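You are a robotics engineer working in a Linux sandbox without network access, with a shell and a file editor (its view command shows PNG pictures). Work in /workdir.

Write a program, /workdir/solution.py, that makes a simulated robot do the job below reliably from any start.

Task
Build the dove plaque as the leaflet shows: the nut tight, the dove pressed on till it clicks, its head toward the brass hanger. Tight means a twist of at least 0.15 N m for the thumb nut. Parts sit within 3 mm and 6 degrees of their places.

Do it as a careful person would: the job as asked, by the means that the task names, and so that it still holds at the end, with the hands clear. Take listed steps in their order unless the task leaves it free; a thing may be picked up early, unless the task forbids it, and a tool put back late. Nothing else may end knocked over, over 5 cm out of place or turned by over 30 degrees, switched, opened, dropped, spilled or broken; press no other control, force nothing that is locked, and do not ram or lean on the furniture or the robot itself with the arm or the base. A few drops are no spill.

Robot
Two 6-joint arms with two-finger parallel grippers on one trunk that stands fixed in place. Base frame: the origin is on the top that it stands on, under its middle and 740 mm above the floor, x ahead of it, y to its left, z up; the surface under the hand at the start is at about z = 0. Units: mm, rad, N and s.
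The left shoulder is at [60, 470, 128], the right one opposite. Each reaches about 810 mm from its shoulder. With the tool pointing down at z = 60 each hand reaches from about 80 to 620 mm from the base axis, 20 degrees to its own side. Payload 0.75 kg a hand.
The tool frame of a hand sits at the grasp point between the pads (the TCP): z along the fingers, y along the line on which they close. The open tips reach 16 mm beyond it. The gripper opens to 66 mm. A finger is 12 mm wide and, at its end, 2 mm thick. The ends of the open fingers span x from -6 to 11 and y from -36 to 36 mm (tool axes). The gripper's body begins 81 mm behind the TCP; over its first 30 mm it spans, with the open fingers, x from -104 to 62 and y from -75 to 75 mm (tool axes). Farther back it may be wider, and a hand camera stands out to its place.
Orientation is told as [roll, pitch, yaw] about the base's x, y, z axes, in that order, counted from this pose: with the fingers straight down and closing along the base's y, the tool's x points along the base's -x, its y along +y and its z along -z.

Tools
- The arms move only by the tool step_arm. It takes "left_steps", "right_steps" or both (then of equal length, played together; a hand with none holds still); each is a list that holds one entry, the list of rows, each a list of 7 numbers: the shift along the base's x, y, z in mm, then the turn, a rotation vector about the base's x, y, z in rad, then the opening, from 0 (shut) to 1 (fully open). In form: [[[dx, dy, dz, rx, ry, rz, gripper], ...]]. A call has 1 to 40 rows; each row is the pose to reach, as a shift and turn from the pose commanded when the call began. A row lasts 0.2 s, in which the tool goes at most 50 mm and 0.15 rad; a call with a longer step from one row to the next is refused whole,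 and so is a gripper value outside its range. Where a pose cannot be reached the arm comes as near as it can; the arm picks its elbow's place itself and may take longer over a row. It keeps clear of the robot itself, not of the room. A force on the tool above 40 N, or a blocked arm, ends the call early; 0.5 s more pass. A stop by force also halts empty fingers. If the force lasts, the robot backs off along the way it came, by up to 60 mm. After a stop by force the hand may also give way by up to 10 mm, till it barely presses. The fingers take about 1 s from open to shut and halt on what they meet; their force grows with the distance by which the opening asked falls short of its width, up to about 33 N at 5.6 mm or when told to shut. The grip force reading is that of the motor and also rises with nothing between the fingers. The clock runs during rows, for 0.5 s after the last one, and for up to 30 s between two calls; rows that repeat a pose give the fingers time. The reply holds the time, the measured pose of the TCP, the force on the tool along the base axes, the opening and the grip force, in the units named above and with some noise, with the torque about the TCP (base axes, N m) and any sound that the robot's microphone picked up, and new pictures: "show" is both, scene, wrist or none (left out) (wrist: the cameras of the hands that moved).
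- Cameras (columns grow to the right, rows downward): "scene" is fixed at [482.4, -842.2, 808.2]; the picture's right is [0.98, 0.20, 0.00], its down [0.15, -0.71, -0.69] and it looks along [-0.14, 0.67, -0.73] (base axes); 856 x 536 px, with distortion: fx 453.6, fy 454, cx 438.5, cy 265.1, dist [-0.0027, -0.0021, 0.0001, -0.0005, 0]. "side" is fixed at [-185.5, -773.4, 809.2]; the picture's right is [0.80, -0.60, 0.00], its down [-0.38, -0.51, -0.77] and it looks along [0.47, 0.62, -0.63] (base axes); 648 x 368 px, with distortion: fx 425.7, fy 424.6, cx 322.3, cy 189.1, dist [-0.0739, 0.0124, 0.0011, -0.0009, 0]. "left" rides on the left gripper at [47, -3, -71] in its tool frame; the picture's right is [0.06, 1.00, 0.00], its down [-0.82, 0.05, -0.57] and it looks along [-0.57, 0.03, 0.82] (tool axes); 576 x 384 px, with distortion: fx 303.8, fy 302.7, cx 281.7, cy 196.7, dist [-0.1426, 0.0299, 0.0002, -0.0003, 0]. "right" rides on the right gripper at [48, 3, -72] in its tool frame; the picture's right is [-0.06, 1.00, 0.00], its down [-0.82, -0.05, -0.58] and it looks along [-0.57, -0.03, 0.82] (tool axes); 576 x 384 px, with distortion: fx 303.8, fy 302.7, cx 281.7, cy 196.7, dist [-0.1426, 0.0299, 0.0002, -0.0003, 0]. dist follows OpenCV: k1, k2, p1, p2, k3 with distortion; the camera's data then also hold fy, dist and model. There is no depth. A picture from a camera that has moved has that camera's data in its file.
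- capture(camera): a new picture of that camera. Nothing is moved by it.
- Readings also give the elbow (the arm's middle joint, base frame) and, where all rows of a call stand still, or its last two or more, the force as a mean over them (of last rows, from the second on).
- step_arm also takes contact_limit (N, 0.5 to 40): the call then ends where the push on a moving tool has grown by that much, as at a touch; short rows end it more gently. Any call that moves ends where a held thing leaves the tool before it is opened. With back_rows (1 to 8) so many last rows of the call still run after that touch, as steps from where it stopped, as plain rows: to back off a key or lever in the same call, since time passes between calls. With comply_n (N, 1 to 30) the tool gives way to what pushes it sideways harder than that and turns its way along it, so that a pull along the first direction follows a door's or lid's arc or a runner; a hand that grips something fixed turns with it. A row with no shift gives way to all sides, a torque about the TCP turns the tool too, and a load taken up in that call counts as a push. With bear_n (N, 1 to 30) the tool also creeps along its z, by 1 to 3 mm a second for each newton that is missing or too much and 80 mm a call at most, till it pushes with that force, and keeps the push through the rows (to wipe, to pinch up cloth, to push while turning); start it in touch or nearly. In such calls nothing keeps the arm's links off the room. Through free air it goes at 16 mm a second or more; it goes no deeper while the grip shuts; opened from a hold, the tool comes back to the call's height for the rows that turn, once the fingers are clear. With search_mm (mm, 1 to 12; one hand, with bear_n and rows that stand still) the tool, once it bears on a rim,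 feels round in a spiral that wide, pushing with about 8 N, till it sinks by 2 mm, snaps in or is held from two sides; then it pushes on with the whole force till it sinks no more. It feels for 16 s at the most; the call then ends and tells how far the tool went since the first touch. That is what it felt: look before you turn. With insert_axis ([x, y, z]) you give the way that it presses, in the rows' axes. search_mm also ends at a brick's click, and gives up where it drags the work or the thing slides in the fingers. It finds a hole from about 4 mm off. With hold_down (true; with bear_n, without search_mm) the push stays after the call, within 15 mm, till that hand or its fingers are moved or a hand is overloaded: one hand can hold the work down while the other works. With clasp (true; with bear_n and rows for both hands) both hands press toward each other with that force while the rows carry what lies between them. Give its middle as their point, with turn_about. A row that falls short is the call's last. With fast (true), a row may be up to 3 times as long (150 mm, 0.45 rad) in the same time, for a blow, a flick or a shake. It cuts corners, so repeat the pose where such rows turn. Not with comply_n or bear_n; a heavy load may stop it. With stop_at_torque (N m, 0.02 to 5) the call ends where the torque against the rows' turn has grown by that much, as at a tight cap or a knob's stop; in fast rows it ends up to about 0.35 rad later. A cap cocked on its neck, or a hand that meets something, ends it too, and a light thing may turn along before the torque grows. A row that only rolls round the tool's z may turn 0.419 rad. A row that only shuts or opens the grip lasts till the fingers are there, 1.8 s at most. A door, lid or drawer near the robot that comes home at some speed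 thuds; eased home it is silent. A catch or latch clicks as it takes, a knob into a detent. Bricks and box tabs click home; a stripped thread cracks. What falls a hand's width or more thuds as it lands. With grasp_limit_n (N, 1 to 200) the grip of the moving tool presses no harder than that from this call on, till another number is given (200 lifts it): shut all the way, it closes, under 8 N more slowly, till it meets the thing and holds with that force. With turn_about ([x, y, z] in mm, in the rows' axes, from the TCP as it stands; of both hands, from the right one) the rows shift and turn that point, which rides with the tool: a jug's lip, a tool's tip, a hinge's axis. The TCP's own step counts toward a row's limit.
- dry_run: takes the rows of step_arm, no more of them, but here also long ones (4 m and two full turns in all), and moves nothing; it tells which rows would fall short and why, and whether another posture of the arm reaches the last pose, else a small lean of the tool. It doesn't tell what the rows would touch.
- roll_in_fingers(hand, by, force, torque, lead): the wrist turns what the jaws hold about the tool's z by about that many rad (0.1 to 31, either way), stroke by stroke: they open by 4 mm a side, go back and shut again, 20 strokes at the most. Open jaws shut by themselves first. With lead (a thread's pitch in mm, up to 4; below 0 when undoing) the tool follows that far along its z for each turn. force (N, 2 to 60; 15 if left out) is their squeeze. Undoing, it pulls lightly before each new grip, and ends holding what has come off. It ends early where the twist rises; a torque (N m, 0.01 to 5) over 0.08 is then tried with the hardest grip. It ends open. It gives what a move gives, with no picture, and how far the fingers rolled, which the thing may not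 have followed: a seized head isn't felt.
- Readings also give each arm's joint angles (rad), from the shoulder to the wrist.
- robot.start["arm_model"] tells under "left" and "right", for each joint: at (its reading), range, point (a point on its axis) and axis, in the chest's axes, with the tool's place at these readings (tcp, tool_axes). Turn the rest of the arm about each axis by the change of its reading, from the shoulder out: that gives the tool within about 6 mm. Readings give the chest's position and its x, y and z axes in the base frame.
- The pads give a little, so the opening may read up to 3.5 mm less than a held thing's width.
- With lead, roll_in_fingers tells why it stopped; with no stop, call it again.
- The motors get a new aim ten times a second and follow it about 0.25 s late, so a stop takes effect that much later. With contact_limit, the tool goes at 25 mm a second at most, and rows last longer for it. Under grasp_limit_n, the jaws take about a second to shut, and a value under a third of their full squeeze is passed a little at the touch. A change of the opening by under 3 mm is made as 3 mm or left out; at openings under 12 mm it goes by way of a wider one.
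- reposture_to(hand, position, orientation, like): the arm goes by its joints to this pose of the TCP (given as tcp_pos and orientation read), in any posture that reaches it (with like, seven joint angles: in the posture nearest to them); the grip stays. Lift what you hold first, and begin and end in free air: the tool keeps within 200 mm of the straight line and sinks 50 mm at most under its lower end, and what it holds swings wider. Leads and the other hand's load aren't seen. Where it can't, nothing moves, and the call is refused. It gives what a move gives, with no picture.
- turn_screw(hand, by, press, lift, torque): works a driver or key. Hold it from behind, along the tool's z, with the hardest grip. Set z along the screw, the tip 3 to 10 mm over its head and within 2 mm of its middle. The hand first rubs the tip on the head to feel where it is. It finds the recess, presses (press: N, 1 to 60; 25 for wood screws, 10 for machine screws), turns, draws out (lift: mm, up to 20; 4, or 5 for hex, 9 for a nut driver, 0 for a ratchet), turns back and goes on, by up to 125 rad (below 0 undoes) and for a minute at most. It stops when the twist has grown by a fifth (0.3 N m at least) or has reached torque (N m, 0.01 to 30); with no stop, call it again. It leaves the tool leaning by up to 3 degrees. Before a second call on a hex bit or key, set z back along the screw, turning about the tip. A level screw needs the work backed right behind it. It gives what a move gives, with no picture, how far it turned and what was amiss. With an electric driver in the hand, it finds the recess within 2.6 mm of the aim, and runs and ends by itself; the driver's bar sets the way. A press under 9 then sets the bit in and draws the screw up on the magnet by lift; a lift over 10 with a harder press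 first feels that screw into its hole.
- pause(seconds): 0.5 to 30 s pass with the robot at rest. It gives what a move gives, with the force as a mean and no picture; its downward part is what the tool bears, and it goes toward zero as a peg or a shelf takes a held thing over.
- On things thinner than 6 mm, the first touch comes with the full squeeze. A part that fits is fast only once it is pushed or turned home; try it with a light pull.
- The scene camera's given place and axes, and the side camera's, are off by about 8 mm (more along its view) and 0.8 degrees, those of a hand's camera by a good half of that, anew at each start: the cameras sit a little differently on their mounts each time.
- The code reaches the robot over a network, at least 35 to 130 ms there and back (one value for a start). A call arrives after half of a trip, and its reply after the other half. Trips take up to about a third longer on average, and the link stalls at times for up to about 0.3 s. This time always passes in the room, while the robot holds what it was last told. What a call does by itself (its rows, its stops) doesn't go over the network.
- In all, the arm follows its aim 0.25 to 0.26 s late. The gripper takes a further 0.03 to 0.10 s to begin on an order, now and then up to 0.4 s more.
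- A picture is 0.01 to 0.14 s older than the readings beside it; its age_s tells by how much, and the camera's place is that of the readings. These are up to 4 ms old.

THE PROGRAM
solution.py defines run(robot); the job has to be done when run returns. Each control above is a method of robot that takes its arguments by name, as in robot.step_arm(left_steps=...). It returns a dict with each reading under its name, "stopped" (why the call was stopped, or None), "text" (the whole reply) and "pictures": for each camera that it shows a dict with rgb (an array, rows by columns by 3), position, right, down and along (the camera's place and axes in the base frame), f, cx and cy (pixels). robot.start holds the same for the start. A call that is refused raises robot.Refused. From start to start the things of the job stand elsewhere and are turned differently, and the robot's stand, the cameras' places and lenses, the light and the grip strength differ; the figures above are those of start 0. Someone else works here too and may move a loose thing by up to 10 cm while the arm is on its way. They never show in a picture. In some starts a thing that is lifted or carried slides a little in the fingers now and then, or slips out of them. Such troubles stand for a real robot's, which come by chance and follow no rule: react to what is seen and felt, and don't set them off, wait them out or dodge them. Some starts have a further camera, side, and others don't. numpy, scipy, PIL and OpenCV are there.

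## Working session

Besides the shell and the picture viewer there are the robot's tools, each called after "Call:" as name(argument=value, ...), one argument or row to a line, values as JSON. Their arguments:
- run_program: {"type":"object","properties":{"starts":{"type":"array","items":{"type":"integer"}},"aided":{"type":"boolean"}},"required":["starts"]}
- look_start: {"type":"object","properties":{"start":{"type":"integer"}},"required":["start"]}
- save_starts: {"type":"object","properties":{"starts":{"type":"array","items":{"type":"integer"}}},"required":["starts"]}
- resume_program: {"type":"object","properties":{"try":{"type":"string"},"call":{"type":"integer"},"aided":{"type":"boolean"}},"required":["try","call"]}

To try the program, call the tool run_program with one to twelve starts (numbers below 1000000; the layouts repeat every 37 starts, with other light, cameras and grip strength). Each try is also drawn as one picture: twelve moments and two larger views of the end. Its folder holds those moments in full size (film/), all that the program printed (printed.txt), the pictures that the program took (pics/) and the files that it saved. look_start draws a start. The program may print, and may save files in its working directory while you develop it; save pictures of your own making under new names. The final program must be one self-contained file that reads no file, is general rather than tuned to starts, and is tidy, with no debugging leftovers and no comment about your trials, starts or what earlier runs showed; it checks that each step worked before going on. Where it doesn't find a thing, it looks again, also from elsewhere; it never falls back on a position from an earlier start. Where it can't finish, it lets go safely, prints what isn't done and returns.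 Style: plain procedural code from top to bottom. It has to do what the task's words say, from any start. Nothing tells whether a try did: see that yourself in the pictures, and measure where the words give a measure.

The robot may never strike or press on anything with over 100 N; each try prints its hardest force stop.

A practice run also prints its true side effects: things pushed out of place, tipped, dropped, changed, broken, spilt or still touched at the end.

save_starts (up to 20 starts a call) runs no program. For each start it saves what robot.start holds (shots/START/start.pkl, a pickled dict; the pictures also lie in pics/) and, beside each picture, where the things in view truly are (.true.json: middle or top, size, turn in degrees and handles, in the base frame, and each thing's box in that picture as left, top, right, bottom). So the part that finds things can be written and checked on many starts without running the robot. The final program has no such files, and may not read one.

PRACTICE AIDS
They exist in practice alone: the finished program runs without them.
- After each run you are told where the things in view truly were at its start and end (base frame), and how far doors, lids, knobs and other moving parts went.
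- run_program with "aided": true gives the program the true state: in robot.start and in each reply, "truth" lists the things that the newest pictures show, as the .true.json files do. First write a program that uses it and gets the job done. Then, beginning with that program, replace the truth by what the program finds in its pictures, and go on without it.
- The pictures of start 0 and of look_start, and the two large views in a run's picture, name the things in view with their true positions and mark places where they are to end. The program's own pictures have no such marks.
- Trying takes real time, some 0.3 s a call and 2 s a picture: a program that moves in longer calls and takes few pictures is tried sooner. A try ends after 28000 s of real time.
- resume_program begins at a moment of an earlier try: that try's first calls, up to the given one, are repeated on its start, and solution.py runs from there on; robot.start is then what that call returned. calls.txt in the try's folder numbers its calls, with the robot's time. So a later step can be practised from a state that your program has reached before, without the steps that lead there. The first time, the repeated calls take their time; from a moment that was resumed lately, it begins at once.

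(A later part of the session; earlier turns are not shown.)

```bash
cd /workdir && cat src/10_head* src/20_kin* src/30_models*
```

```text
"""Builds the dove plaque: long rays, short rays, clamp disc, thumb nut, dove.

The arms' readings are some millimetres and degrees off, while the dovetails have half a
millimetre of play. So every part is measured with the hand cameras, by fitting a model of
its edges, and each move is reckoned from what the camera of the moving hand sees.
Units are mm, rad and N. A pose is a 4 x 4 matrix.
"""
import cv2
import numpy as np
from scipy.ndimage import gaussian_filter1d
from scipy.optimize import least_squares
from scipy.spatial.transform import Rotation

HANDS = ("left", "right")
inv = np.linalg.inv
norm = np.linalg.norm


class Record:
    """Some values kept together by name."""

    def __init__(self, **values):
        self.__dict__.update(values)


class Mishap(Exception):
    """A step has not worked and is to be tried again."""


class Lost(Mishap):
    """A thing has to be looked for before the step is tried again."""


class Unfinished(Exception):
    """The job cannot be taken any further."""


# ---------------------------------------------------------------- poses

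def pose(position=(0, 0, 0), turn=(0, 0, 0)):
    """The pose with this position and this rotation vector."""
    result = np.eye(4)
    result[:3, :3] = cv2.Rodrigues(np.array(turn, float))[0]
    result[:3, 3] = position
    return result


def flat(x, y, yaw, z=0.0):
    return pose((x, y, z), (0, 0, yaw))


def six(frame):
    """A pose as its position and rotation vector in one array."""
    return np.r_[frame[:3, 3], Rotation.from_matrix(frame[:3, :3]).as_rotvec()]


def from_six(values):
    return pose(values[:3], values[3:6])


def carry(frame, points):
    return np.asarray(points, float) @ frame[:3, :3].T + frame[:3, 3]


def yaw_of(frame):
    return np.arctan2(frame[1, 0], frame[0, 0])


def tilt_of(frame):
    return np.arccos(np.clip(abs(frame[2, 2]), 0, 1))


def levelled(frame, z=0.0):
    return flat(frame[0, 3], frame[1, 3], yaw_of(frame), z)


def shifted(frame, shift):
    return pose(shift) @ frame


def raised(frame, height):
    return shifted(frame, (0, 0, height))


def wrap(angle):
    return (angle + np.pi) % (2 * np.pi) - np.pi


def apart(first, second):
    """The level distance between two poses."""
    return norm(first[:2, 3] - second[:2, 3])


# ---------------------------------------------------------------- the arms' geometry

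SHOULDER = {"left": np.array([60.0, 470.0, 128.0]), "right": np.array([60.0, -470.0, 128.0])}
UPPER_ARM = np.array([59.55, 0.0, 300.0])
FOREARM = 300.0
HAND_LENGTH = 199.75
DOWN = np.diag([-1.0, 1.0, -1.0, 1.0])
FLANGE = np.array([[0.0, 0.0, 1.0], [0.0, 1.0, 0.0], [-1.0, 0.0, 0.0]])
JOINT_LOW = np.array([-3.0, -1.75, 0.45, -1.5, 0.15, -3.02])
JOINT_HIGH = np.array([3.0, 1.17, 3.05, 1.5, 2.16, 3.02])


def about(axis, angle):
    result = np.eye(3)
    first, second = (axis + 1) % 3, (axis + 2) % 3
    result[first, first] = result[second, second] = np.cos(angle)
    result[second, first] = np.sin(angle)
    result[first, second] = -result[second, first]
    return result


def tool_pose(hand, joints):
    upper = about(2, joints[0]) @ about(1, joints[1])
    fore = upper @ about(1, joints[2] - np.pi / 2)
    result = np.eye(4)
    result[:3, :3] = fore @ about(0, joints[3]) @ about(1, joints[4]) @ about(0, joints[5]) @ FLANGE
    result[:3, 3] = SHOULDER[hand] + upper @ UPPER_ARM + fore[:, 0] * FOREARM + result[:3, 2] * HAND_LENGTH
    return result


def joint_angles(hand, tool):
    """The elbow-up joint angles for a tool pose; beyond reach, those of the stretched arm."""
    wrist = tool[:3, 3] - tool[:3, 2] * HAND_LENGTH - SHOULDER[hand]
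    upper, crank = norm(UPPER_ARM), np.arctan2(UPPER_ARM[0], UPPER_ARM[2])
    bend = np.arccos(np.clip((wrist @ wrist - upper ** 2 - FOREARM ** 2) / (2 * upper * FOREARM), -1, 1))
    waist = np.arctan2(wrist[1], wrist[0])
    lean = np.arctan2(np.hypot(wrist[0], wrist[1]), wrist[2])
    lean -= np.arctan2(FOREARM * np.sin(bend), upper + FOREARM * np.cos(bend))
    rest = (about(2, waist) @ about(1, lean + bend - np.pi / 2)).T @ tool[:3, :3] @ FLANGE.T
    return np.array([waist, lean - crank, bend + crank, np.arctan2(rest[1, 0], -rest[2, 0]),
                     np.arccos(np.clip(rest[0, 0], -1, 1)), np.arctan2(rest[0, 1], rest[0, 2])])


def read_joints(reply, hand):
    """The joint angles of a reply, taken from its tool pose, which is told more finely."""
    tool = np.eye(4)
    tool[:3, :3] = Rotation.from_euler("xyz", reply[hand + "_orientation"]).as_matrix() @ DOWN[:3, :3]
    tool[:3, 3] = reply[hand + "_tcp_pos"]
    return joint_angles(hand, tool)


# ---------------------------------------------------------------- the parts' shapes
# A model is a list of prisms. Its origin lies on its underside: on the axis of the plate, the
# disc and the nut, under the dove's socket, and at the dovetail's end of a ray. Its x points to
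# the plate's hanger, to the dove's head and to a ray's round end.

TABLE, BLUE, WOOD, WHITE, GOLD, RED, STEEL, FINGER, NOT_TABLE = range(9)
TOP_COLOUR = np.array([(130, 95, 75), (80, 140, 200), (220, 170, 110), (235, 230, 220),
                       (200, 140, 30), (205, 60, 60), (150, 150, 150), (30, 28, 26)], float)
WALL_COLOUR = TOP_COLOUR * np.array([1, 0.6, 0.45, 0.7, 0.7, 0.6, 1, 1])[:, None]

PLATE_RADIUS, PLATE_TOP, TEETH_TOP, BOLT_TOP = 94.2, 9.0, 16.5, 61.0
SLOT_END, SLOT_MOUTH = 33.8, 53.75
RAY_HEIGHT, DISC_HEIGHT, NUT_HEIGHT = 12.0, 18.0, 11.0
SLOT_ANGLE = np.pi / 6


def prism(outline, bottom, top, tone, sharp=True):
    """An upright prism over an anticlockwise outline, with points sampled along that outline.

    Only the edges of a sharp prism are fitted; the others merely hide what lies behind them.
    """
    outline = np.asarray(outline, float)
    corners, points, ways = [], [], []
    for start, end in zip(outline, np.roll(outline, -1, axis=0)):
        length = norm(end - start)
        pieces, samples = int(length / 12) + 1, int(length / 1.8) + 1
        corners += [start + (end - start) * i / pieces for i in range(pieces)]
        points += [start + (end - start) * (i + 0.7) / (samples + 0.4) for i in range(samples)]
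        ways += [(end - start) / length] * samples
    return Record(corners=np.array(corners), points=np.array(points), ways=np.array(ways),
                  bottom=bottom, top=top, tone=tone, sharp=sharp)


def ellipse(length, width, sides=48, x=0.0, first=0.0):
    angles = first + np.arange(sides) * 2 * np.pi / sides
    return np.c_[x + length * np.cos(angles), width * np.sin(angles)]


def mirrored(half):
    """The whole outline of a shape whose left half is given from its front to its back."""
    return list(half) + [(x, -y) for x, y in reversed(half) if y > 0]


def turned(outline, angle):
    return np.asarray(outline, float) @ about(2, angle)[:2, :2].T


def ray_outline(length, widest, dovetail):
    tip = [(widest[0] + (length - widest[0]) * np.cos(a), widest[1] * np.sin(a)) for a in np.radians([0, 30, 60, 90])]
    return mirrored(tip + dovetail)


def plate_model():
    slot = [(SLOT_MOUTH, -5.0), (SLOT_END, -6.95), (SLOT_END, 6.95), (SLOT_MOUTH, 5.0)]
    stripe = [(59.0, -4.1), (90.4, -4.1), (90.4, 4.1), (59.0, 4.1)]
    model = [prism(ellipse(PLATE_RADIUS, PLATE_RADIUS, 72), 0, PLATE_TOP - 0.3, BLUE)]
    model += [prism(turned(stripe, k * SLOT_ANGLE), PLATE_TOP, PLATE_TOP, GOLD if k % 2 else WHITE)
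              for k in range(12)]
    model.append(prism(np.vstack([turned(slot, k * SLOT_ANGLE) for k in range(12)]), PLATE_TOP, TEETH_TOP, WOOD))
    model.append(prism(ellipse(2.8, 2.8, 12), TEETH_TOP, BOLT_TOP, STEEL, sharp=False))
    return model


LONG_RAY = ray_outline(106.8, (91.4, 13.2), [(25.8, 7.15), (19.9, 4.2), (0, 6.4)])
SHORT_RAY = ray_outline(75.2, (64.0, 10.4), [(25.9, 6.9), (19.9, 4.35), (0, 6.35)])
DOVE_FEATHERS = [(9.6, 0), (9.5, 11.3), (19.3, 19.5), (29.3, 31.6), (35.6, 41.7), (38.4, 48.6), (38.0, 52.0),
                 (34.4, 51.7), (25.1, 44.4), (26.1, 54.3), (24.6, 57.3), (21.3, 56.0), (14.2, 46.1),
                 (12.7, 52.2), (10.6, 54.5), (7.6, 52.6), (4.0, 43.2), (0.5, 46.3), (-2.5, 44.2), (-3.7, 35.8),
                 (-6.5, 35.7), (-8.2, 32.3), (-6.6, 24.1), (-3.6, 18.0), (1.3, 12.1), (0.3, 5.0), (-21.4, 5.8),
                 (-27.0, 10.0), (-34.1, 13.2), (-40.4, 14.7), (-45.6, 14.5), (-47.5, 11.5), (-45.6, 8.4),
                 (-51.0, 7.0), (-52.8, 3.8), (-48.4, 0)]

MODELS = {
    "plate": plate_model(),
    "long ray": [prism(LONG_RAY, 0, RAY_HEIGHT, GOLD)],
    "long ray's face": [prism(LONG_RAY, RAY_HEIGHT, RAY_HEIGHT, GOLD)],
    "short ray": [prism(SHORT_RAY, 0, RAY_HEIGHT, WHITE)],
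    "disc": [prism(ellipse(55, 55, 64), 0, 6.4, RED), prism(ellipse(19.6, 19.6, 36), 6.4, 18.5, RED),
             prism(ellipse(3.5, 3.5, 16), 20, 20, FINGER)],
    "hanger": [prism(ellipse(15.3, 15.3, 24, x=123.4), 0, 3, GOLD), prism(ellipse(7, 7, 16, x=123.4), 3.1, 3.1, TABLE)],
    "nut": [prism(ellipse(13.8, 13.8, 24), 0, NUT_HEIGHT, GOLD)],
    "dove": [prism(mirrored(DOVE_FEATHERS), 0, 5.6, WHITE),
             prism(ellipse(8.5, 8.5, 16, x=31), 6, 14, WHITE, sharp=False),
             prism(ellipse(27, 11.3, 24), 0, 17, WHITE, sharp=False)],
}

# The room that a thing takes on the table: circles along its x, each as (x, radius).
FOOTPRINTS = {
    "plate": [(0, 95)],
    "plaque": [(0, 143)],
    "long ray": [(x, max(6.5, 5 + x / 11)) for x in range(5, 94, 8)],
    "short ray": [(x, max(6.5, 5 + x / 11)) for x in np.linspace(5, 65, 9)],
    "disc": [(0, 55)],
    "nut": [(0, 14)],
    "dove": [(2, 61)],
}
```

```bash
cd /workdir && cat src/40_vision*
```

```text
# ---------------------------------------------------------------- pictures

# A finger's outline as the hand camera sees it, in tool axes with y counted from the pad's face:
# its near edge, the corners of its tip and its far edge.
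FINGER_EDGES = np.array([[(14.36, 14.9, -14.0), (8.3, 2.05, 16.0)], [(8.3, 0.25, 16.2), (-1.3, 0.0, 15.75)],
                         [(-1.3, 0.0, 15.75), (-15.7, 3.96, -24.0)]])
FINGER_COVER = np.array([(30, 70, -42), (23, 30, -38), (19, 19, -28), (15.2, 14.9, -14), (12.2, 8.5, 1), (9.3, 2, 17),
                         (9.3, -0.6, 17), (-1.8, -0.8, 17), (-8.5, 1.2, -4), (-15.7, 3.2, -24), (-24, 4, -50),
                         (-24, 3, -80), (0, 70, -80), (25, 70, -60)])


def project(picture, points):
    """The pixels of points given in the camera's axes."""
    k1, k2, p1, p2, k3 = picture["dist"]
    depth = np.maximum(points[..., 2], 5.0)
    x, y = np.clip(points[..., 0] / depth, -3, 3), np.clip(points[..., 1] / depth, -3, 3)
    r2 = x * x + y * y
    gain = 1 + r2 * (k1 + r2 * (k2 + r2 * k3))
    return np.stack([picture["f"] * (x * gain + 2 * p1 * x * y + p2 * (r2 + 2 * x * x)) + picture["cx"],
                     picture["fy"] * (y * gain + p1 * (r2 + 2 * y * y) + 2 * p2 * x * y) + picture["cy"]], -1)


def pixels_of(shot, frame, points):
    """The pixels of points given in the axes of a pose."""
    return project(shot.picture, carry(inv(shot.camera) @ frame, points))


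def sample(image, pixels, outside=0, smooth=True):
    """The image's values at a table of pixels."""
    pixels = pixels.astype(np.float32)
    return cv2.remap(image, pixels[..., 0], pixels[..., 1], cv2.INTER_LINEAR if smooth else cv2.INTER_NEAREST,
                     borderValue=(outside,) * 4)


def fill(image, pixels, value):
    cv2.fillPoly(image, [np.round(pixels * 16).astype(np.int32)], value, shift=4)


def camera_axes(picture):
    """The camera's pose as a picture tells it."""
    left, _, right = np.linalg.svd(np.array([picture["right"], picture["down"], picture["along"]]).T)
    result = pose(picture["position"])
    result[:3, :3] = left @ right
    return result


def finger_mask(picture, mount, gap):
    mask = np.zeros(picture["rgb"].shape[:2], np.uint8)
    outline = np.vstack([np.linspace(a, b, 4, endpoint=False)
                         for a, b in zip(FINGER_COVER, np.roll(FINGER_COVER, -1, axis=0))])
    for side in (1, -1):
        fill(mask, project(picture, carry(inv(mount), (outline + (0, gap / 2, 0)) * (1, side, 1))), 1)
    return mask > 0


def ramp(values, zero, one):
    return np.clip((values - zero) / (one - zero), 0, 1)


def altered(record, **changes):
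    return Record(**{**vars(record), **changes})


def yellowness(shot):
    """The picture as a measure that is high on gold, whatever it mirrors and also where it glints."""
    red, green, blue = np.log(shot.rgb + 20).transpose(2, 0, 1)
    yellow = ramp(2 * green - red - blue, 0.1, 0.5)
    return np.dstack([50 * np.minimum(yellow + ramp(shot.rgb[..., 1], 205, 245), 1)] * 3)


def colour_maps(shot):
    """For each tone, how much each pixel looks like it (0 to 1); under FINGER, what is hidden."""
    if shot.maps is None:
        red, green, blue = np.log(cv2.GaussianBlur(shot.rgb, (0, 0), 0.7) + 6).transpose(2, 0, 1)
        warmth, purple = (red - blue) / 2, red + blue - 2 * green
        table = (abs(warmth - 0.31) < 0.19) & (abs(purple - 0.03) < 0.12) & (red > 4.0) & ~shot.fingers
        small = cv2.resize(np.dstack([warmth * table, purple * table, green * table, table]).astype(np.float32),
                           None, fx=0.125, fy=0.125, interpolation=cv2.INTER_AREA)
        small = cv2.GaussianBlur(small, (0, 0), 4) + 0.02 * cv2.GaussianBlur(small, (0, 0), 16)
        small += 1e-3 * np.array([0.3, 0.02, 4.55, 1], np.float32)
        near = cv2.resize(small[..., :3] / small[..., 3:], shot.fingers.shape[::-1])
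        cooler, purple, brighter = near[..., 0] - warmth, purple - near[..., 1], green - near[..., 2]
        lit = ramp(red, 3.4, 3.8)
        grain = cv2.GaussianBlur(abs(cv2.GaussianBlur(green, (0, 0), 1) - cv2.GaussianBlur(green, (0, 0), 2)), (0, 0), 1.5)
        brown = ramp(abs(cooler), 0.14, 0.08) * ramp(abs(purple), 0.14, 0.08)
        shot.maps = {
            TABLE: brown * ramp(grain, 0.016, 0.008),
            NOT_TABLE: 1 - brown * ramp(brighter, 0.25, 0.12),
            BLUE: ramp(warmth, -0.05, -0.2) * ramp(blue, 3.6, 4.0),
            WHITE: ramp(cooler, 0.06, 0.14) * ramp(brighter, 0.15, 0.35) * ramp(warmth, -0.15, -0.05),
            GOLD: ramp(purple - ramp(brighter, 0.08, 0.3) * 0.3, -0.14, -0.3) * lit * ramp(warmth, -0.1, 0.0),
            RED: ramp(purple, 0.25, 0.5) * lit,
            FINGER: np.maximum(shot.fingers, ramp(np.maximum(red, blue) - near[..., 2], -0.3, -0.55)
                               * ramp(warmth, 0.25, 0.15)).astype(np.float32),
        }
    return shot.maps


# ---------------------------------------------------------------- fitting models to edges

def render(shot, scene):
    """Paints a scene, a list of (model, pose), as labels, layer by layer from below.

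    Prism number n shows as 2n + 2 on its walls and 2n + 3 on its top; 0 is the table, 1 a finger.
    """
    labels = np.zeros(shot.fingers.shape, np.uint8)
    prisms = [(part, frame) for model, frame in scene for part in model]
    floors = carry(inv(scene[0][1]), [frame[:3, 3] for _, frame in prisms])[:, 2]
    tops = np.round(floors + [part.top for part, _ in prisms], 2)
    levels = np.unique(tops)
    for below, level in zip([-np.inf, *levels], levels):
        faces = []
        for number, (part, frame) in enumerate(prisms):
            if floors[number] + part.bottom < level + 0.01 and tops[number] >= level:
                heights = np.clip(np.array([below, level]) - floors[number], part.bottom, part.top)
                low, high = (pixels_of(shot, frame, np.insert(part.corners, 2, z, axis=1)) for z in heights)
                if np.ptp(heights) > 0.02:
                    walls = np.stack([low, np.roll(low, -1, axis=0), np.roll(high, -1, axis=0), high], axis=1)
                    for wall in np.round(walls * 16).astype(np.int32):
                        cv2.fillConvexPoly(labels, wall, 2 * number + 2, shift=4)
                if tops[number] == level:
                    faces.append((high, 2 * number + 3))
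        for outline, label in faces:
            fill(labels, outline, label)
    labels[shot.fingers] = 1
    tones = np.array([TABLE, FINGER] + [part.tone for part, _ in prisms for _ in range(2)])
    colours = np.where((np.arange(len(tones)) % 2 == 1)[:, None], TOP_COLOUR[tones], WALL_COLOUR[tones])
    return labels, tones, colours


def edge_pixels(shot, frame, points, ways):
    """The pixels of edge points and the normals there that point out of the shape."""
    pixels = pixels_of(shot, frame, points)
    along = pixels_of(shot, frame, points + 0.1 * ways) - pixels
    along /= np.maximum(norm(along, axis=1), 1e-9)[:, None]
    return pixels, np.c_[-along[:, 1], along[:, 0]]


def visible_edges(shot, scene, numbers):
    """The edge points of some things of a scene that should show, in the first one's axes, with the change of colour there.

    The walls of gold mirror what lies before them, so their foot is of no use on blue.
    """
    labels, tones, colours = render(shot, scene)
    prisms = [(part, frame, index in numbers) for index, (model, frame) in enumerate(scene) for part in model]
    found = []
    for number, (part, frame, wanted) in enumerate(prisms):
        for z, label in ((part.top, 2 * number + 3), (part.bottom, 2 * number + 2)):
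            if not (wanted and part.sharp) or (label % 2 == 0 and part.top == part.bottom):
                continue
            points, ways = np.insert(part.points, 2, z, axis=1), np.insert(part.ways, 2, 0, axis=1)
            pixels, normals = edge_pixels(shot, frame, points, ways)
            around = sample(labels, pixels[:, None] + normals[:, None] * np.array([-2.6, -1.5, 1.5, 2.8])[:, None],
                            outside=1, smooth=False)
            inner, outer = around[:, 1], around[:, 2]
            use = (inner == label) & (around[:, 0] // 2 == number + 1) & (outer != label) & (outer == around[:, 3])
            use &= (outer != 1) & (tones[outer] != STEEL) & (outer != 2 * number + 3)
            if part.tone == GOLD:
                use &= (tones[outer] != GOLD) & ((tones[outer] != BLUE) | (label % 2 == 1))
            change = colours[outer] - colours[inner]
            change /= np.maximum(norm(change, axis=1), 1e-9)[:, None]
            change[(tones[outer] == GOLD) | (part.tone == GOLD)] = 0
            own = inv(scene[numbers[0]][1]) @ frame
            found.append((carry(own, points[use]), ways[use] @ own[:3, :3].T, change[use]))
    points, ways, change = (np.concatenate(column) for column in zip(*found))
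    return Record(shot=shot, points=points, ways=ways, change=change)


def find_edges(edges, frame, reach):
    """Looks across each edge point for the edge whose colour changes as expected; gives its pixel, normal and strength."""
    pixels, normals = edge_pixels(edges.shot, frame, edges.points, edges.ways)
    steps = np.arange(-reach - 2, reach + 2.01, 0.5)
    profiles = sample(edges.shot.rgb, pixels[:, None] + normals[:, None] * steps[:, None])
    slopes = 2 * gaussian_filter1d(profiles, 1.4, axis=1, order=1)[:, 3:-3]
    steps = steps[3:-3]
    size = norm(slopes, axis=2) + 1e-6
    agreement = np.where(edges.change.any(axis=1)[:, None], np.einsum("nsc,nc->ns", slopes, edges.change) / size, 1)
    strength = size * ramp(agreement, -0.1, 0.4)
    peaks = (strength[:, 1:-1] >= strength[:, :-2]) & (strength[:, 1:-1] > strength[:, 2:])
    merit = peaks * np.sqrt(strength[:, 1:-1]) * np.exp(-0.5 * (steps[1:-1] / (reach + 1)) ** 2)
    best, rows = merit.argmax(axis=1) + 1, np.arange(len(pixels))
    before, peak, after = (strength[rows, best + k] for k in (-1, 0, 1))
    offset = steps[best] + 0.25 * (before - after) / np.minimum(before - 2 * peak + after, -1e-6)
    return pixels + normals * offset[:, None], normals, peak * (merit.max(axis=1) > 0)


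def leash(spread, pivot=(0, 0, 0)):
    """The information matrix of a pose that may be off by these shifts and turns about a pivot."""
    lever = np.eye(6)
    lever[:3, 3:] = np.cross(pivot, np.eye(3))
    return lever.T @ np.diag(1 / np.asarray(spread, float) ** 2) @ lever


def fit_edges(sights, frame, prior, stiffness, reach):
    """Moves a pose, held toward a prior, till the edge points of each shot lie on that picture's edges.

    Gives the pose, the share of the points that have found their edge, and the information matrix.
    """
    goals, normals, strength = map(np.concatenate, zip(*(find_edges(edges, frame, reach) for edges in sights)))
    weight = ramp(strength, 3, 9)
    nudges = np.diag([0.01] * 3 + [0.0001] * 3)

    def misses(trial):
        pixels = np.vstack([pixels_of(edges.shot, trial, edges.points) for edges in sights])
        return ((pixels - goals) * normals).sum(axis=1)

    miss = misses(frame)
    slopes = np.array([(misses(frame @ from_six(nudge)) - miss) / nudge.max() for nudge in nudges]).T
    for scale in np.geomspace(0.6 * reach, 0.2 * reach + 0.1, 6):
        trust = weight / (1 + (miss / scale) ** 2) ** 2
        information = slopes.T @ (slopes * trust[:, None])
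        pull = slopes.T @ (trust * miss) + stiffness @ six(inv(prior) @ frame)
        frame = frame @ from_six(-np.linalg.solve(information + stiffness, pull))
        miss = misses(frame)
    return frame, np.mean((weight > 0.3) & (abs(miss) < 0.9)), information


def fit_thing(shots, scene, numbers, stiffness, reaches, riders=()):
    """Fits some things of a scene as one body and gives the first one's pose; the riders merely move with them."""
    scene = list(scene)
    prior = scene[numbers[0]][1]
    fit = Record(frame=prior)
    for reach in reaches:
        sights = [visible_edges(shot, scene, numbers) for shot in shots]
        sights = [edges for edges in sights if len(edges.points) >= 12]
        if not sights:
            return Record(frame=fit.frame, share=0.0, count=0, information=np.zeros((6, 6)))
        before = fit.frame
        fit.frame, fit.share, fit.information = fit_edges(sights, before, prior, stiffness, reach)
        fit.count = int(fit.share * sum(len(edges.points) for edges in sights))
        for number in {*numbers, *riders}:
            scene[number] = (scene[number][0], fit.frame @ inv(before) @ scene[number][1])
    return fit


def fit_part(shots, scene, kind, frame, stiffness, reaches=(6, 4, 2.5, 1.5)):
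    """Fits a thing that lies about at a pose, before a scene."""
    return fit_thing(shots, scene + [(MODELS[kind], frame)], [len(scene)], stiffness, reaches)


def find_mount(shot, nominal):
    """Where the camera sits on its hand, told by where it sees the open fingers."""
    points, ways = [], []
    for side in (1, -1):
        for (start, end), count in zip((FINGER_EDGES + (0, shot.gap / 2, 0)) * (1, side, 1), (20, 8, 20)):
            points.append(start + np.linspace(0.1, 0.9, count)[:, None] * (end - start))
            ways.append(np.tile(side * (end - start) / norm(end - start), (count, 1)))
    points, ways = np.vstack(points), np.vstack(ways)
    frame, brightened = inv(nominal), altered(shot, rgb=20 * np.sqrt(shot.rgb), camera=np.eye(4))
    normals = edge_pixels(brightened, frame, points, ways)[1]
    light = cv2.GaussianBlur(np.log(shot.rgb.max(axis=2) + 15), (0, 0), 2)
    shifts = np.mgrid[-10:10.1:1, -10:10.1:1, -18:18.1:2].reshape(3, -1).T
    pixels = project(shot.picture, carry(frame, points)[None] + shifts[:, None])
    rise = sample(light, pixels + normals) - sample(light, pixels - normals)
    fitted = shifted(frame, shifts[np.clip(rise, -0.1, 0.1).mean(axis=1).argmax()])
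    edges = Record(shot=brightened, points=points, ways=ways, change=np.full((len(points), 3), 3 ** -0.5))
    for reach in (5, 3, 1.5):
        fitted = fit_edges([edges], fitted, frame, leash([8] * 3 + [0.004] * 3), reach)[0]
    return inv(fitted)


# ---------------------------------------------------------------- searching from above

def sharpness(shot, points):
    """How finely a shot resolves a level surface at these points."""
    return shot.camera[2, 3] * (100 / norm(points - shot.camera[:3, 3], axis=-1)) ** 3


def overhead(shots, tone, centre, half, step, z):
    """The plane at height z from straight above, its rows running along y: where it has a tone, and where it is seen."""
    line = np.arange(-half, half + 1) * step
    x, y = np.meshgrid(centre[0] + line, centre[1] + line)
    plane = np.dstack([x, y, np.full_like(x, z)])
    match, seen, weight = np.zeros((3, *x.shape), np.float32)
    for shot in shots:
        maps, points = colour_maps(shot), carry(inv(shot.camera), plane).astype(np.float32)
        pixels = project(shot.picture, points)
        shown = (1 - sample(maps[FINGER], pixels, outside=1)) * (points[..., 2] > 20)
        trust = shown * sharpness(shot, plane)
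        match += trust * sample(maps[tone], pixels)
        weight += trust
        seen = np.maximum(seen, shown)
    return seen * match / (weight + 1e-6), seen


def template(scene, tone, yaw, half, step, rim):
    """A scene from above as two masks, each summing to 1: where a tone shows, and a rim round that."""
    image = np.zeros((2 * half + 1,) * 2, np.uint8)
    for part, frame in sorted(((part, frame) for model, frame in scene for part in model),
                              key=lambda entry: entry[0].top + entry[1][2, 3]):
        outline = carry(flat(0, 0, yaw) @ frame, np.insert(part.corners, 2, 0, axis=1))[:, :2]
        fill(image, outline / step + half, int(part.tone == tone))
    distance = cv2.distanceTransform(1 - image, cv2.DIST_L2, 3) * step
    around = (distance > rim[0]) & (distance <= rim[1])
    return (image / image.sum()).astype(np.float32), (around / around.sum()).astype(np.float32)


def search(shots, scene, tone, z, centre, radius, yaws, step, rim):
    """Matches a scene's plan with the pictures round a place by one tone; gives the best places as (score, pose)."""
    size = max(norm(carry(frame, np.insert(part.corners, 2, 0, axis=1))[:, :2], axis=1).max()
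               for model, frame in scene for part in model if part.tone == tone)
    half, reach = int((size + rim[1]) / step) + 1, int(radius / step) + 1
    match, seen = overhead(shots, tone, centre, half + reach, step, z)
    best = np.full((2 * reach + 1,) * 2, -1, np.float32)
    best_yaw = np.zeros_like(best)
    for yaw in yaws:
        inside, around = (cv2.matchTemplate(match, mask, cv2.TM_CCORR)
                          / (0.92 * cv2.matchTemplate(seen, mask, cv2.TM_CCORR) + 0.08)
                          for mask in template(scene, tone, yaw, half, step, rim))
        better = inside - around > best
        best[better], best_yaw[better] = (inside - around)[better], yaw
    window = np.ones((2 * int(12 / step) + 1,) * 2, np.uint8)
    rows, columns = np.nonzero((best >= cv2.dilate(best, window)) & (best > 0.15))
    places = [(best[r, c], flat(centre[0] + (c - reach) * step, centre[1] + (r - reach) * step, best_yaw[r, c]))
              for r, c in zip(rows, columns)]
    return sorted(places, key=lambda place: -place[0])
```

```bash
cd /workdir && cat src/50_arms* src/60_room*
```

```text
# ---------------------------------------------------------------- moving the arms
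# A joint trails its command, by its load and by its friction. An arm's record keeps how far
# each command leads at present (lead) and which way each joint went last (ways).

BLOCKED = 13.0


def true_tool(arm, joints):
    """Where the tool truly is at these readings."""
    return arm.stand @ tool_pose(arm.hand, joints + arm.errors)


def aim(arm, tool):
    """The readings at which the tool truly has this pose."""
    return wrap(joint_angles(arm.hand, inv(arm.stand) @ tool) - arm.errors)


def reach_of(arm, frame):
    return norm(frame[:2, 3] - SHOULDER[arm.hand][:2])


def trail(arm, joints, ways):
    """By how much the commands have to lead for the joints to get to these readings, going these ways."""
    reach = reach_of(arm, tool_pose(arm.hand, joints)) / 1000
    return (np.array([0, -51 * reach, -7, 0, 0, 0]) + ways * np.array([3, 3 + 35 * reach, 5, 2, 4, 2])) / 1000


def take_readings(arm, reply):
    arm.reply = reply
    arm.joints = read_joints(reply, arm.hand)
    arm.tool = true_tool(arm, arm.joints)
    arm.gap = reply[arm.hand + "_finger_gap"]
    arm.heard += str(reply.get("heard", ""))


def row_count(arm, here, there, step):
    """In how many rows the joints get from here to there if the tool goes at most that far in each."""
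    tools = [tool_pose(arm.hand, joints) for joints in np.linspace(here, there, 7)]
    strides = np.array([six(inv(a) @ b) for a, b in zip(tools, tools[1:])])
    return int(6 * max(norm(strides[:, :3], axis=1).max() / step, norm(strides[:, 3:], axis=1).max() / 0.14)) + 1


def as_rows(arm, commands):
    base = tool_pose(arm.hand, arm.joints + arm.lead)
    tools = [tool_pose(arm.hand, joints) for joints in commands]
    rows = [np.r_[tool[:3, 3] - base[:3, 3], six(tool @ inv(base))[3:], arm.grip].tolist() for tool in tools]
    return {arm.hand + "_steps": [rows]}


def note_stop(arm):
    """After a stop the command rests where the arm has come to rest."""
    arm.ways = np.zeros(6)
    arm.lead = trail(arm, arm.joints, arm.ways)


def send(arm, commands):
    """Plays joint commands, each as one row or as few as will do."""
    path = []
    for here, there in zip([arm.joints + arm.lead] + commands, commands):
        path += list(np.linspace(here, there, row_count(arm, here, there, 46) + 1)[1:])
    for first in range(0, len(path), 40):
        part = path[first:first + 40]
        take_readings(arm, arm.robot.step_arm(**as_rows(arm, part)))
        if arm.reply["stopped"]:
            note_stop(arm)
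            raise Mishap(f"the {arm.hand} arm was stopped: {arm.reply['stopped']}")
        arm.lead = part[-1] - arm.joints
        if "out of reach" in arm.reply["text"]:
            arm.lead = trail(arm, arm.joints, arm.ways)
            print("  SHORT", arm.robot.calls, arm.reply["text"].split("out of reach")[1].split(chr(10))[0][-90:])  # DEV


def move_joints(arm, stations, step=42.0):
    """Goes through a list of readings. After a long way, where the joints have got to tells their lead anew."""
    start, commands = arm.joints, []
    surplus = np.clip(arm.lead - trail(arm, start, arm.ways), -0.008, 0.008)
    for here, there in zip([start] + stations, stations):
        ways = np.where(abs(there - here) > 0.002, np.sign(there - here), arm.ways)
        leg = np.linspace(here, there, row_count(arm, here, there, step) + 1)
        for joints in leg[1:] if ways[1] == arm.ways[1] else leg:
            commands.append(joints + trail(arm, joints, ways) + surplus * np.exp(-3 * abs(joints - start).max()))
        arm.ways = ways
    send(arm, commands + commands[-1:])
    if abs(arm.joints - start).max() > 0.4:
        usual = trail(arm, arm.joints, arm.ways)
        arm.lead = usual + np.clip(0.7 * (arm.lead - usual), -0.015, 0.015)


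def move(arm, *tools, step=42.0):
    move_joints(arm, [aim(arm, tool) for tool in tools], step)


def settle(arm, joints):
    """Brings all joints but the shoulder finely to readings close by, with a dying wiggle that frees them of friction."""
    joints = np.r_[joints[0], arm.joints[1], joints[2:]]
    arm.ways = np.zeros(6)
    usual = trail(arm, joints, arm.ways)
    swing = np.array([10, 0, -22, 10, 22, 10]) / 1000 * min(1, reach_of(arm, arm.tool) / 300)
    send(arm, [joints + usual + swing * size for size in (-0.5, 0.9, -0.82, 0.74, -0.66, 0.58, -0.5, 0.42, -0.34, 0, 0)])
    arm.lead += (usual - arm.lead) * (0.5, 0, 0.5, 0.5, 0.5, 0.5)


def hover(arm, tool, height):
    """Settles the arm about so high above a pose that the shoulder alone can then take it to."""
    joints = aim(arm, tool)
    above = joints - (0, height / reach_of(arm, tool), 0, 0, 0, 0)
    for _ in range(3):
        spare = (above[1] - arm.joints[1]) * reach_of(arm, tool)
        if not -4 < spare < 7 or abs(above - arm.joints).max() > 0.06:
            move_joints(arm, [above], step=20)
    settle(arm, joints)


def sink(arm, depth, elbow=0.0, wags=()):
    """Lets the shoulder alone, which keeps the other joints as they are, take the command so much lower.

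    The elbow may bend by some angle on the way, and the wrist roll through a list of angles.
    """
    ways = np.r_[arm.ways[0], np.sign(depth), arm.ways[2:]]
    start = arm.joints + arm.lead + trail(arm, arm.joints, ways) - trail(arm, arm.joints, arm.ways)
    end = start + (0, depth / reach_of(arm, arm.tool), elbow, 0, 0, 0)
    path = np.linspace(start, end, max(int(abs(depth) / 5) + 2, len(wags)))
    path[:len(wags), 5] += wags
    arm.ways = ways
    send(arm, list(path))


def bearing_down(arm):
    return arm.reply[arm.hand + "_contact_force"][2]


def lower(arm, depth, nudges):
    """Sinks the tool so far unless it is blocked, with at most so many nudges more where it falls short.

    Tells how much of the way is left.
    """
    goal = arm.tool[2, 3] - depth
    if depth > 10:
        sink(arm, depth - 6)
    if arm.tool[2, 3] > goal + 0.5 and bearing_down(arm) < BLOCKED:
        sink(arm, min(arm.tool[2, 3] - goal, 10))
    for _ in range(nudges):
        if arm.tool[2, 3] > goal + 0.8 and bearing_down(arm) < BLOCKED:
            sink(arm, 0.0035 * reach_of(arm, arm.tool))
    return arm.tool[2, 3] - goal


def turn_wrist(arm, turns):
    """Lets the wrist alone turn the command through these rotation vectors in tool axes."""
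    wrist = tool_pose(arm.hand, arm.joints + arm.lead) @ pose((0, 0, -HAND_LENGTH))
    send(arm, [joint_angles(arm.hand, wrist @ pose(turn=turn) @ pose((0, 0, HAND_LENGTH))) for turn in turns])


def set_grip(arm, gap):
    arm.grip = min(1.0, gap / 66)
    send(arm, [arm.joints + arm.lead])


def make_shot(arm, picture):
    """A picture from the arm's camera with all that is known about it."""
    return Record(picture=picture, rgb=picture["rgb"].astype(np.float32), arm=arm, joints=arm.joints, gap=arm.gap,
                  camera=arm.tool @ arm.mount, fingers=finger_mask(picture, arm.mount, arm.gap), maps=None)


def look(arm):
    return make_shot(arm, arm.robot.capture(camera=arm.hand)["pictures"][arm.hand])


def new_arm(robot, hand):
    picture = robot.start["pictures"][hand]
    arm = Record(robot=robot, hand=hand, errors=np.zeros(6), stand=np.eye(4), ways=np.zeros(6), grip=1.0, held=None,
                 heard="")
    take_readings(arm, robot.start)
    arm.lead = trail(arm, arm.joints, arm.ways)
    arm.mount = inv(tool_pose(hand, arm.joints)) @ camera_axes(picture)
    arm.mount = find_mount(make_shot(arm, picture), arm.mount)
    return arm


# ---------------------------------------------------------------- where an arm can go
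# Between two places an arm rises, draws in to a ring round its own foot, where nothing tall
# stands, swings round there and reaches out again.

TRAVEL_HEIGHT = 105.0
RING = 250.0
POLE_RADIUS, POLE_FOOT_RADIUS = 33.0, 52.0
# What the robot stands on, as circles (x, y, radius): the pole's foot, and each arm's foot with the box behind it.
ROBOT_FEET = np.array([(0, 0, POLE_FOOT_RADIUS), (60, 470, 100), (-60, 470, 80), (60, -470, 100), (-60, -470, 80)])
LEAFLET_SLOPE, LEAFLET_HEIGHT, LEAFLET_TO_WALL = np.radians(30), 275.0, 200.0
# The hand as balls in tool axes, each as (x, y, z, radius).
HAND_BALLS = np.array([(3, 0, 0, 24), (0, 22, -45, 27), (0, -22, -45, 27), (0, 45, -100, 32), (0, -45, -100, 32),
                       (38, 0, -85, 27), (-40, 0, -110, 35), (-78, 0, -100, 29), (-78, 0, -130, 30),
                       (0, 0, -150, 48), (0, 0, -200, 40)], float)


def inward(arm):
    """The way round, 1 or -1, in which the arm swings from straight ahead toward the middle."""
    return -np.sign(SHOULDER[arm.hand][1])


def heading(arm, place):
    """The direction from the arm's shoulder to a place."""
    way = place[:2] - SHOULDER[arm.hand][:2]
    return np.arctan2(way[1], way[0])


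def polar(arm, bearing, reach, z):
    """The pose at this bearing and reach from the arm's shoulder, its x pointing outward."""
    return flat(*SHOULDER[arm.hand][:2], bearing) @ pose((reach, 0, z))


def outward(arm, frame):
    """The level direction away from the arm's shoulder at a pose."""
    return polar(arm, heading(arm, frame[:3, 3]), 0, 0)[:3, 0]


def leaflet_gap(table, points):
    """How far points are from the leaflet and from the wall behind it."""
    if table.leaflet is None:
        return np.full(len(points), np.inf)
    x, y, z = carry(inv(table.leaflet), points).T
    front = z * np.sin(LEAFLET_SLOPE) - x * np.cos(LEAFLET_SLOPE)
    return np.minimum(np.max([front, abs(y) - table.leaflet_width / 2, z - LEAFLET_HEIGHT], axis=0), LEAFLET_TO_WALL - x)


def can_take(arm, table, tool, spare=0.0):
    """Whether the joints can give the tool this pose, clear of the trunk's pole, the leaflet and the wall."""
    joints = aim(arm, tool)
    if (joints < JOINT_LOW + spare).any() or (joints > JOINT_HIGH - spare).any():
        return False
    centres, radii = carry(tool, HAND_BALLS[:, :3]), HAND_BALLS[:, 3] + 100 * spare
    pole_gap = norm(centres[:, :2], axis=1) - np.where(centres[:, 2] < 60, POLE_FOOT_RADIUS, POLE_RADIUS)
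    forearm = np.linspace(SHOULDER[arm.hand][:2], centres[-1, :2], 30)
    wrist = carry(inv(polar(arm, heading(arm, tool[:3, 3]), 0, 0)), centres[-1])
    return bool((np.minimum(pole_gap, leaflet_gap(table, centres)) > radii).all()
                and norm(forearm, axis=1).min() > POLE_RADIUS + 35 and wrist[0] > 80)


def line(arm, joints, shift):
    """The readings along a straight shift of the tool from where it is at these readings, drawn in where that is too far."""
    start, count = true_tool(arm, joints), int(norm(shift) / 60) + 1
    stations = []
    for share in np.arange(1, count + 1) / count:
        tool = shifted(start, np.multiply(shift, share))
        while aim(arm, tool)[2] < JOINT_LOW[2]:
            tool = shifted(tool, -2 * outward(arm, tool))
        stations.append(np.clip(joints + wrap(aim(arm, tool) - joints), JOINT_LOW, JOINT_HIGH))
    return stations


def way_up(arm, joints):
    rise = TRAVEL_HEIGHT - true_tool(arm, joints)[2, 3]
    return [joints] + (line(arm, joints, (0, 0, rise)) if rise > 8 else [])


def way_in(arm, joints):
    middle = true_tool(arm, joints) @ pose((0, 0, -100))
    return line(arm, joints, polar(arm, heading(arm, middle[:3, 3]), RING, middle[2, 3])[:3, 3] - middle[:3, 3])


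def route(arm, table, joints):
    """The readings along a safe way to these."""
    up, down = way_up(arm, arm.joints), way_up(arm, joints)
    direct = [true_tool(arm, between) for between in np.linspace(up[-1], down[-1], 11)]
    near = apart(direct[0], direct[-1]) < 160 or max(reach_of(arm, tool) for tool in direct) < RING + 40
    if not (near and all(can_take(arm, table, tool) for tool in direct[1:-1])):
        up, down = up + way_in(arm, up[-1]), down + way_in(arm, down[-1])
    return up[1:] + down[::-1]


def cramp(arm, tool, opening):
    """About how much nearer to the arm's own foot the tips or the roots of the open fingers come than the robot allows."""
    as_read = tool_pose(arm.hand, aim(arm, tool))
    return max(max(0, least - reach_of(arm, as_read @ pose((x, side * opening / 2, z))))
               for x, z, least in ((3, 16, 124), (-12, -49, 156)) for side in (1, -1))


def clears_itself(arm, table, tool, opening):
    """Whether the robot lets the hand, opened so wide, get to a pose close to its own body with a little room to spare."""
    if reach_of(arm, tool) > 210 and norm(tool[:2, 3]) > 170:
        return True
    if abs(arm.gap - opening) > 3:
        set_grip(arm, opening)
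    stations = [arm.joints] + route(arm, table, aim(arm, shifted(tool, -5 * outward(arm, tool))))
    path = [joints for here, there in zip(stations, stations[1:])
            for joints in np.linspace(here, there, int(abs(there - here).max()) + 2)[1:]]
    return "fall short" not in arm.robot.dry_run(**as_rows(arm, path))["text"]


def park(arm, table):
    rest = polar(arm, 0.6 * inward(arm), 210, 170) @ DOWN
    if apart(arm.tool, rest) > 30 or arm.tool[2, 3] < TRAVEL_HEIGHT:
        move_joints(arm, route(arm, table, aim(arm, rest)))


def travel(arm, table, tool, above=0.0):
    """Takes the hand to a pose, or so far above it, after the other hand has left the middle of the table."""
    if abs(arm.other.tool[1, 3]) < 330:
        park(arm.other, table)
    move_joints(arm, route(arm, table, line(arm, aim(arm, tool), (0, 0, above))[-1]))


def view_pose(arm, table, place, distance, roll, lean):
    """A tool pose from which the camera sees a place clear of the fingers, leaning outward about so much."""
    sight = np.array([-0.27, 0.0, 0.96]) * distance + arm.mount[:3, 3]
    for extra in np.arange(0, 0.95, 0.1):
        for way in np.radians([0, 180, 45, -45, 90, -90]):
            tilt = pose(turn=(extra * np.sin(way), -lean - extra * np.cos(way), 0))
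            tool = pose(place, (0, 0, heading(arm, place))) @ tilt @ DOWN @ flat(0, 0, roll) @ pose(-sight)
            if tool[2, 3] > 110 and can_take(arm, table, tool, 0.1):
                return tool
    return None


def circles(kind, frame):
    """A footprint on the table, as rows of x, y and radius."""
    along, radii = np.array(FOOTPRINTS[kind], float).T
    return np.c_[frame[:2, 3] + np.outer(along, frame[:2, 0]), radii]


def gap_between(first, second):
    return (norm(first[:, None, :2] - second[:, :2], axis=2) - first[:, 2:] - second[:, 2]).min()


def in_the_way(things, footprint, gap):
    """The things that come nearer to a footprint than that."""
    return [thing for thing in things if gap_between(footprint, circles(thing.kind, thing.frame)) < gap]


def has_room(table, footprint, gap):
    """Whether a footprint lies on the table top, that far from its edge, the leaflet and the robot's feet."""
    edge = [cv2.pointPolygonTest(table.outline, (float(x), float(y)), True) for x, y, _ in footprint]
    room = np.minimum(edge, leaflet_gap(table, footprint * (1, 1, 0))) - footprint[:, 2]
    return min(room.min(), gap_between(footprint, ROBOT_FEET)) > gap
```

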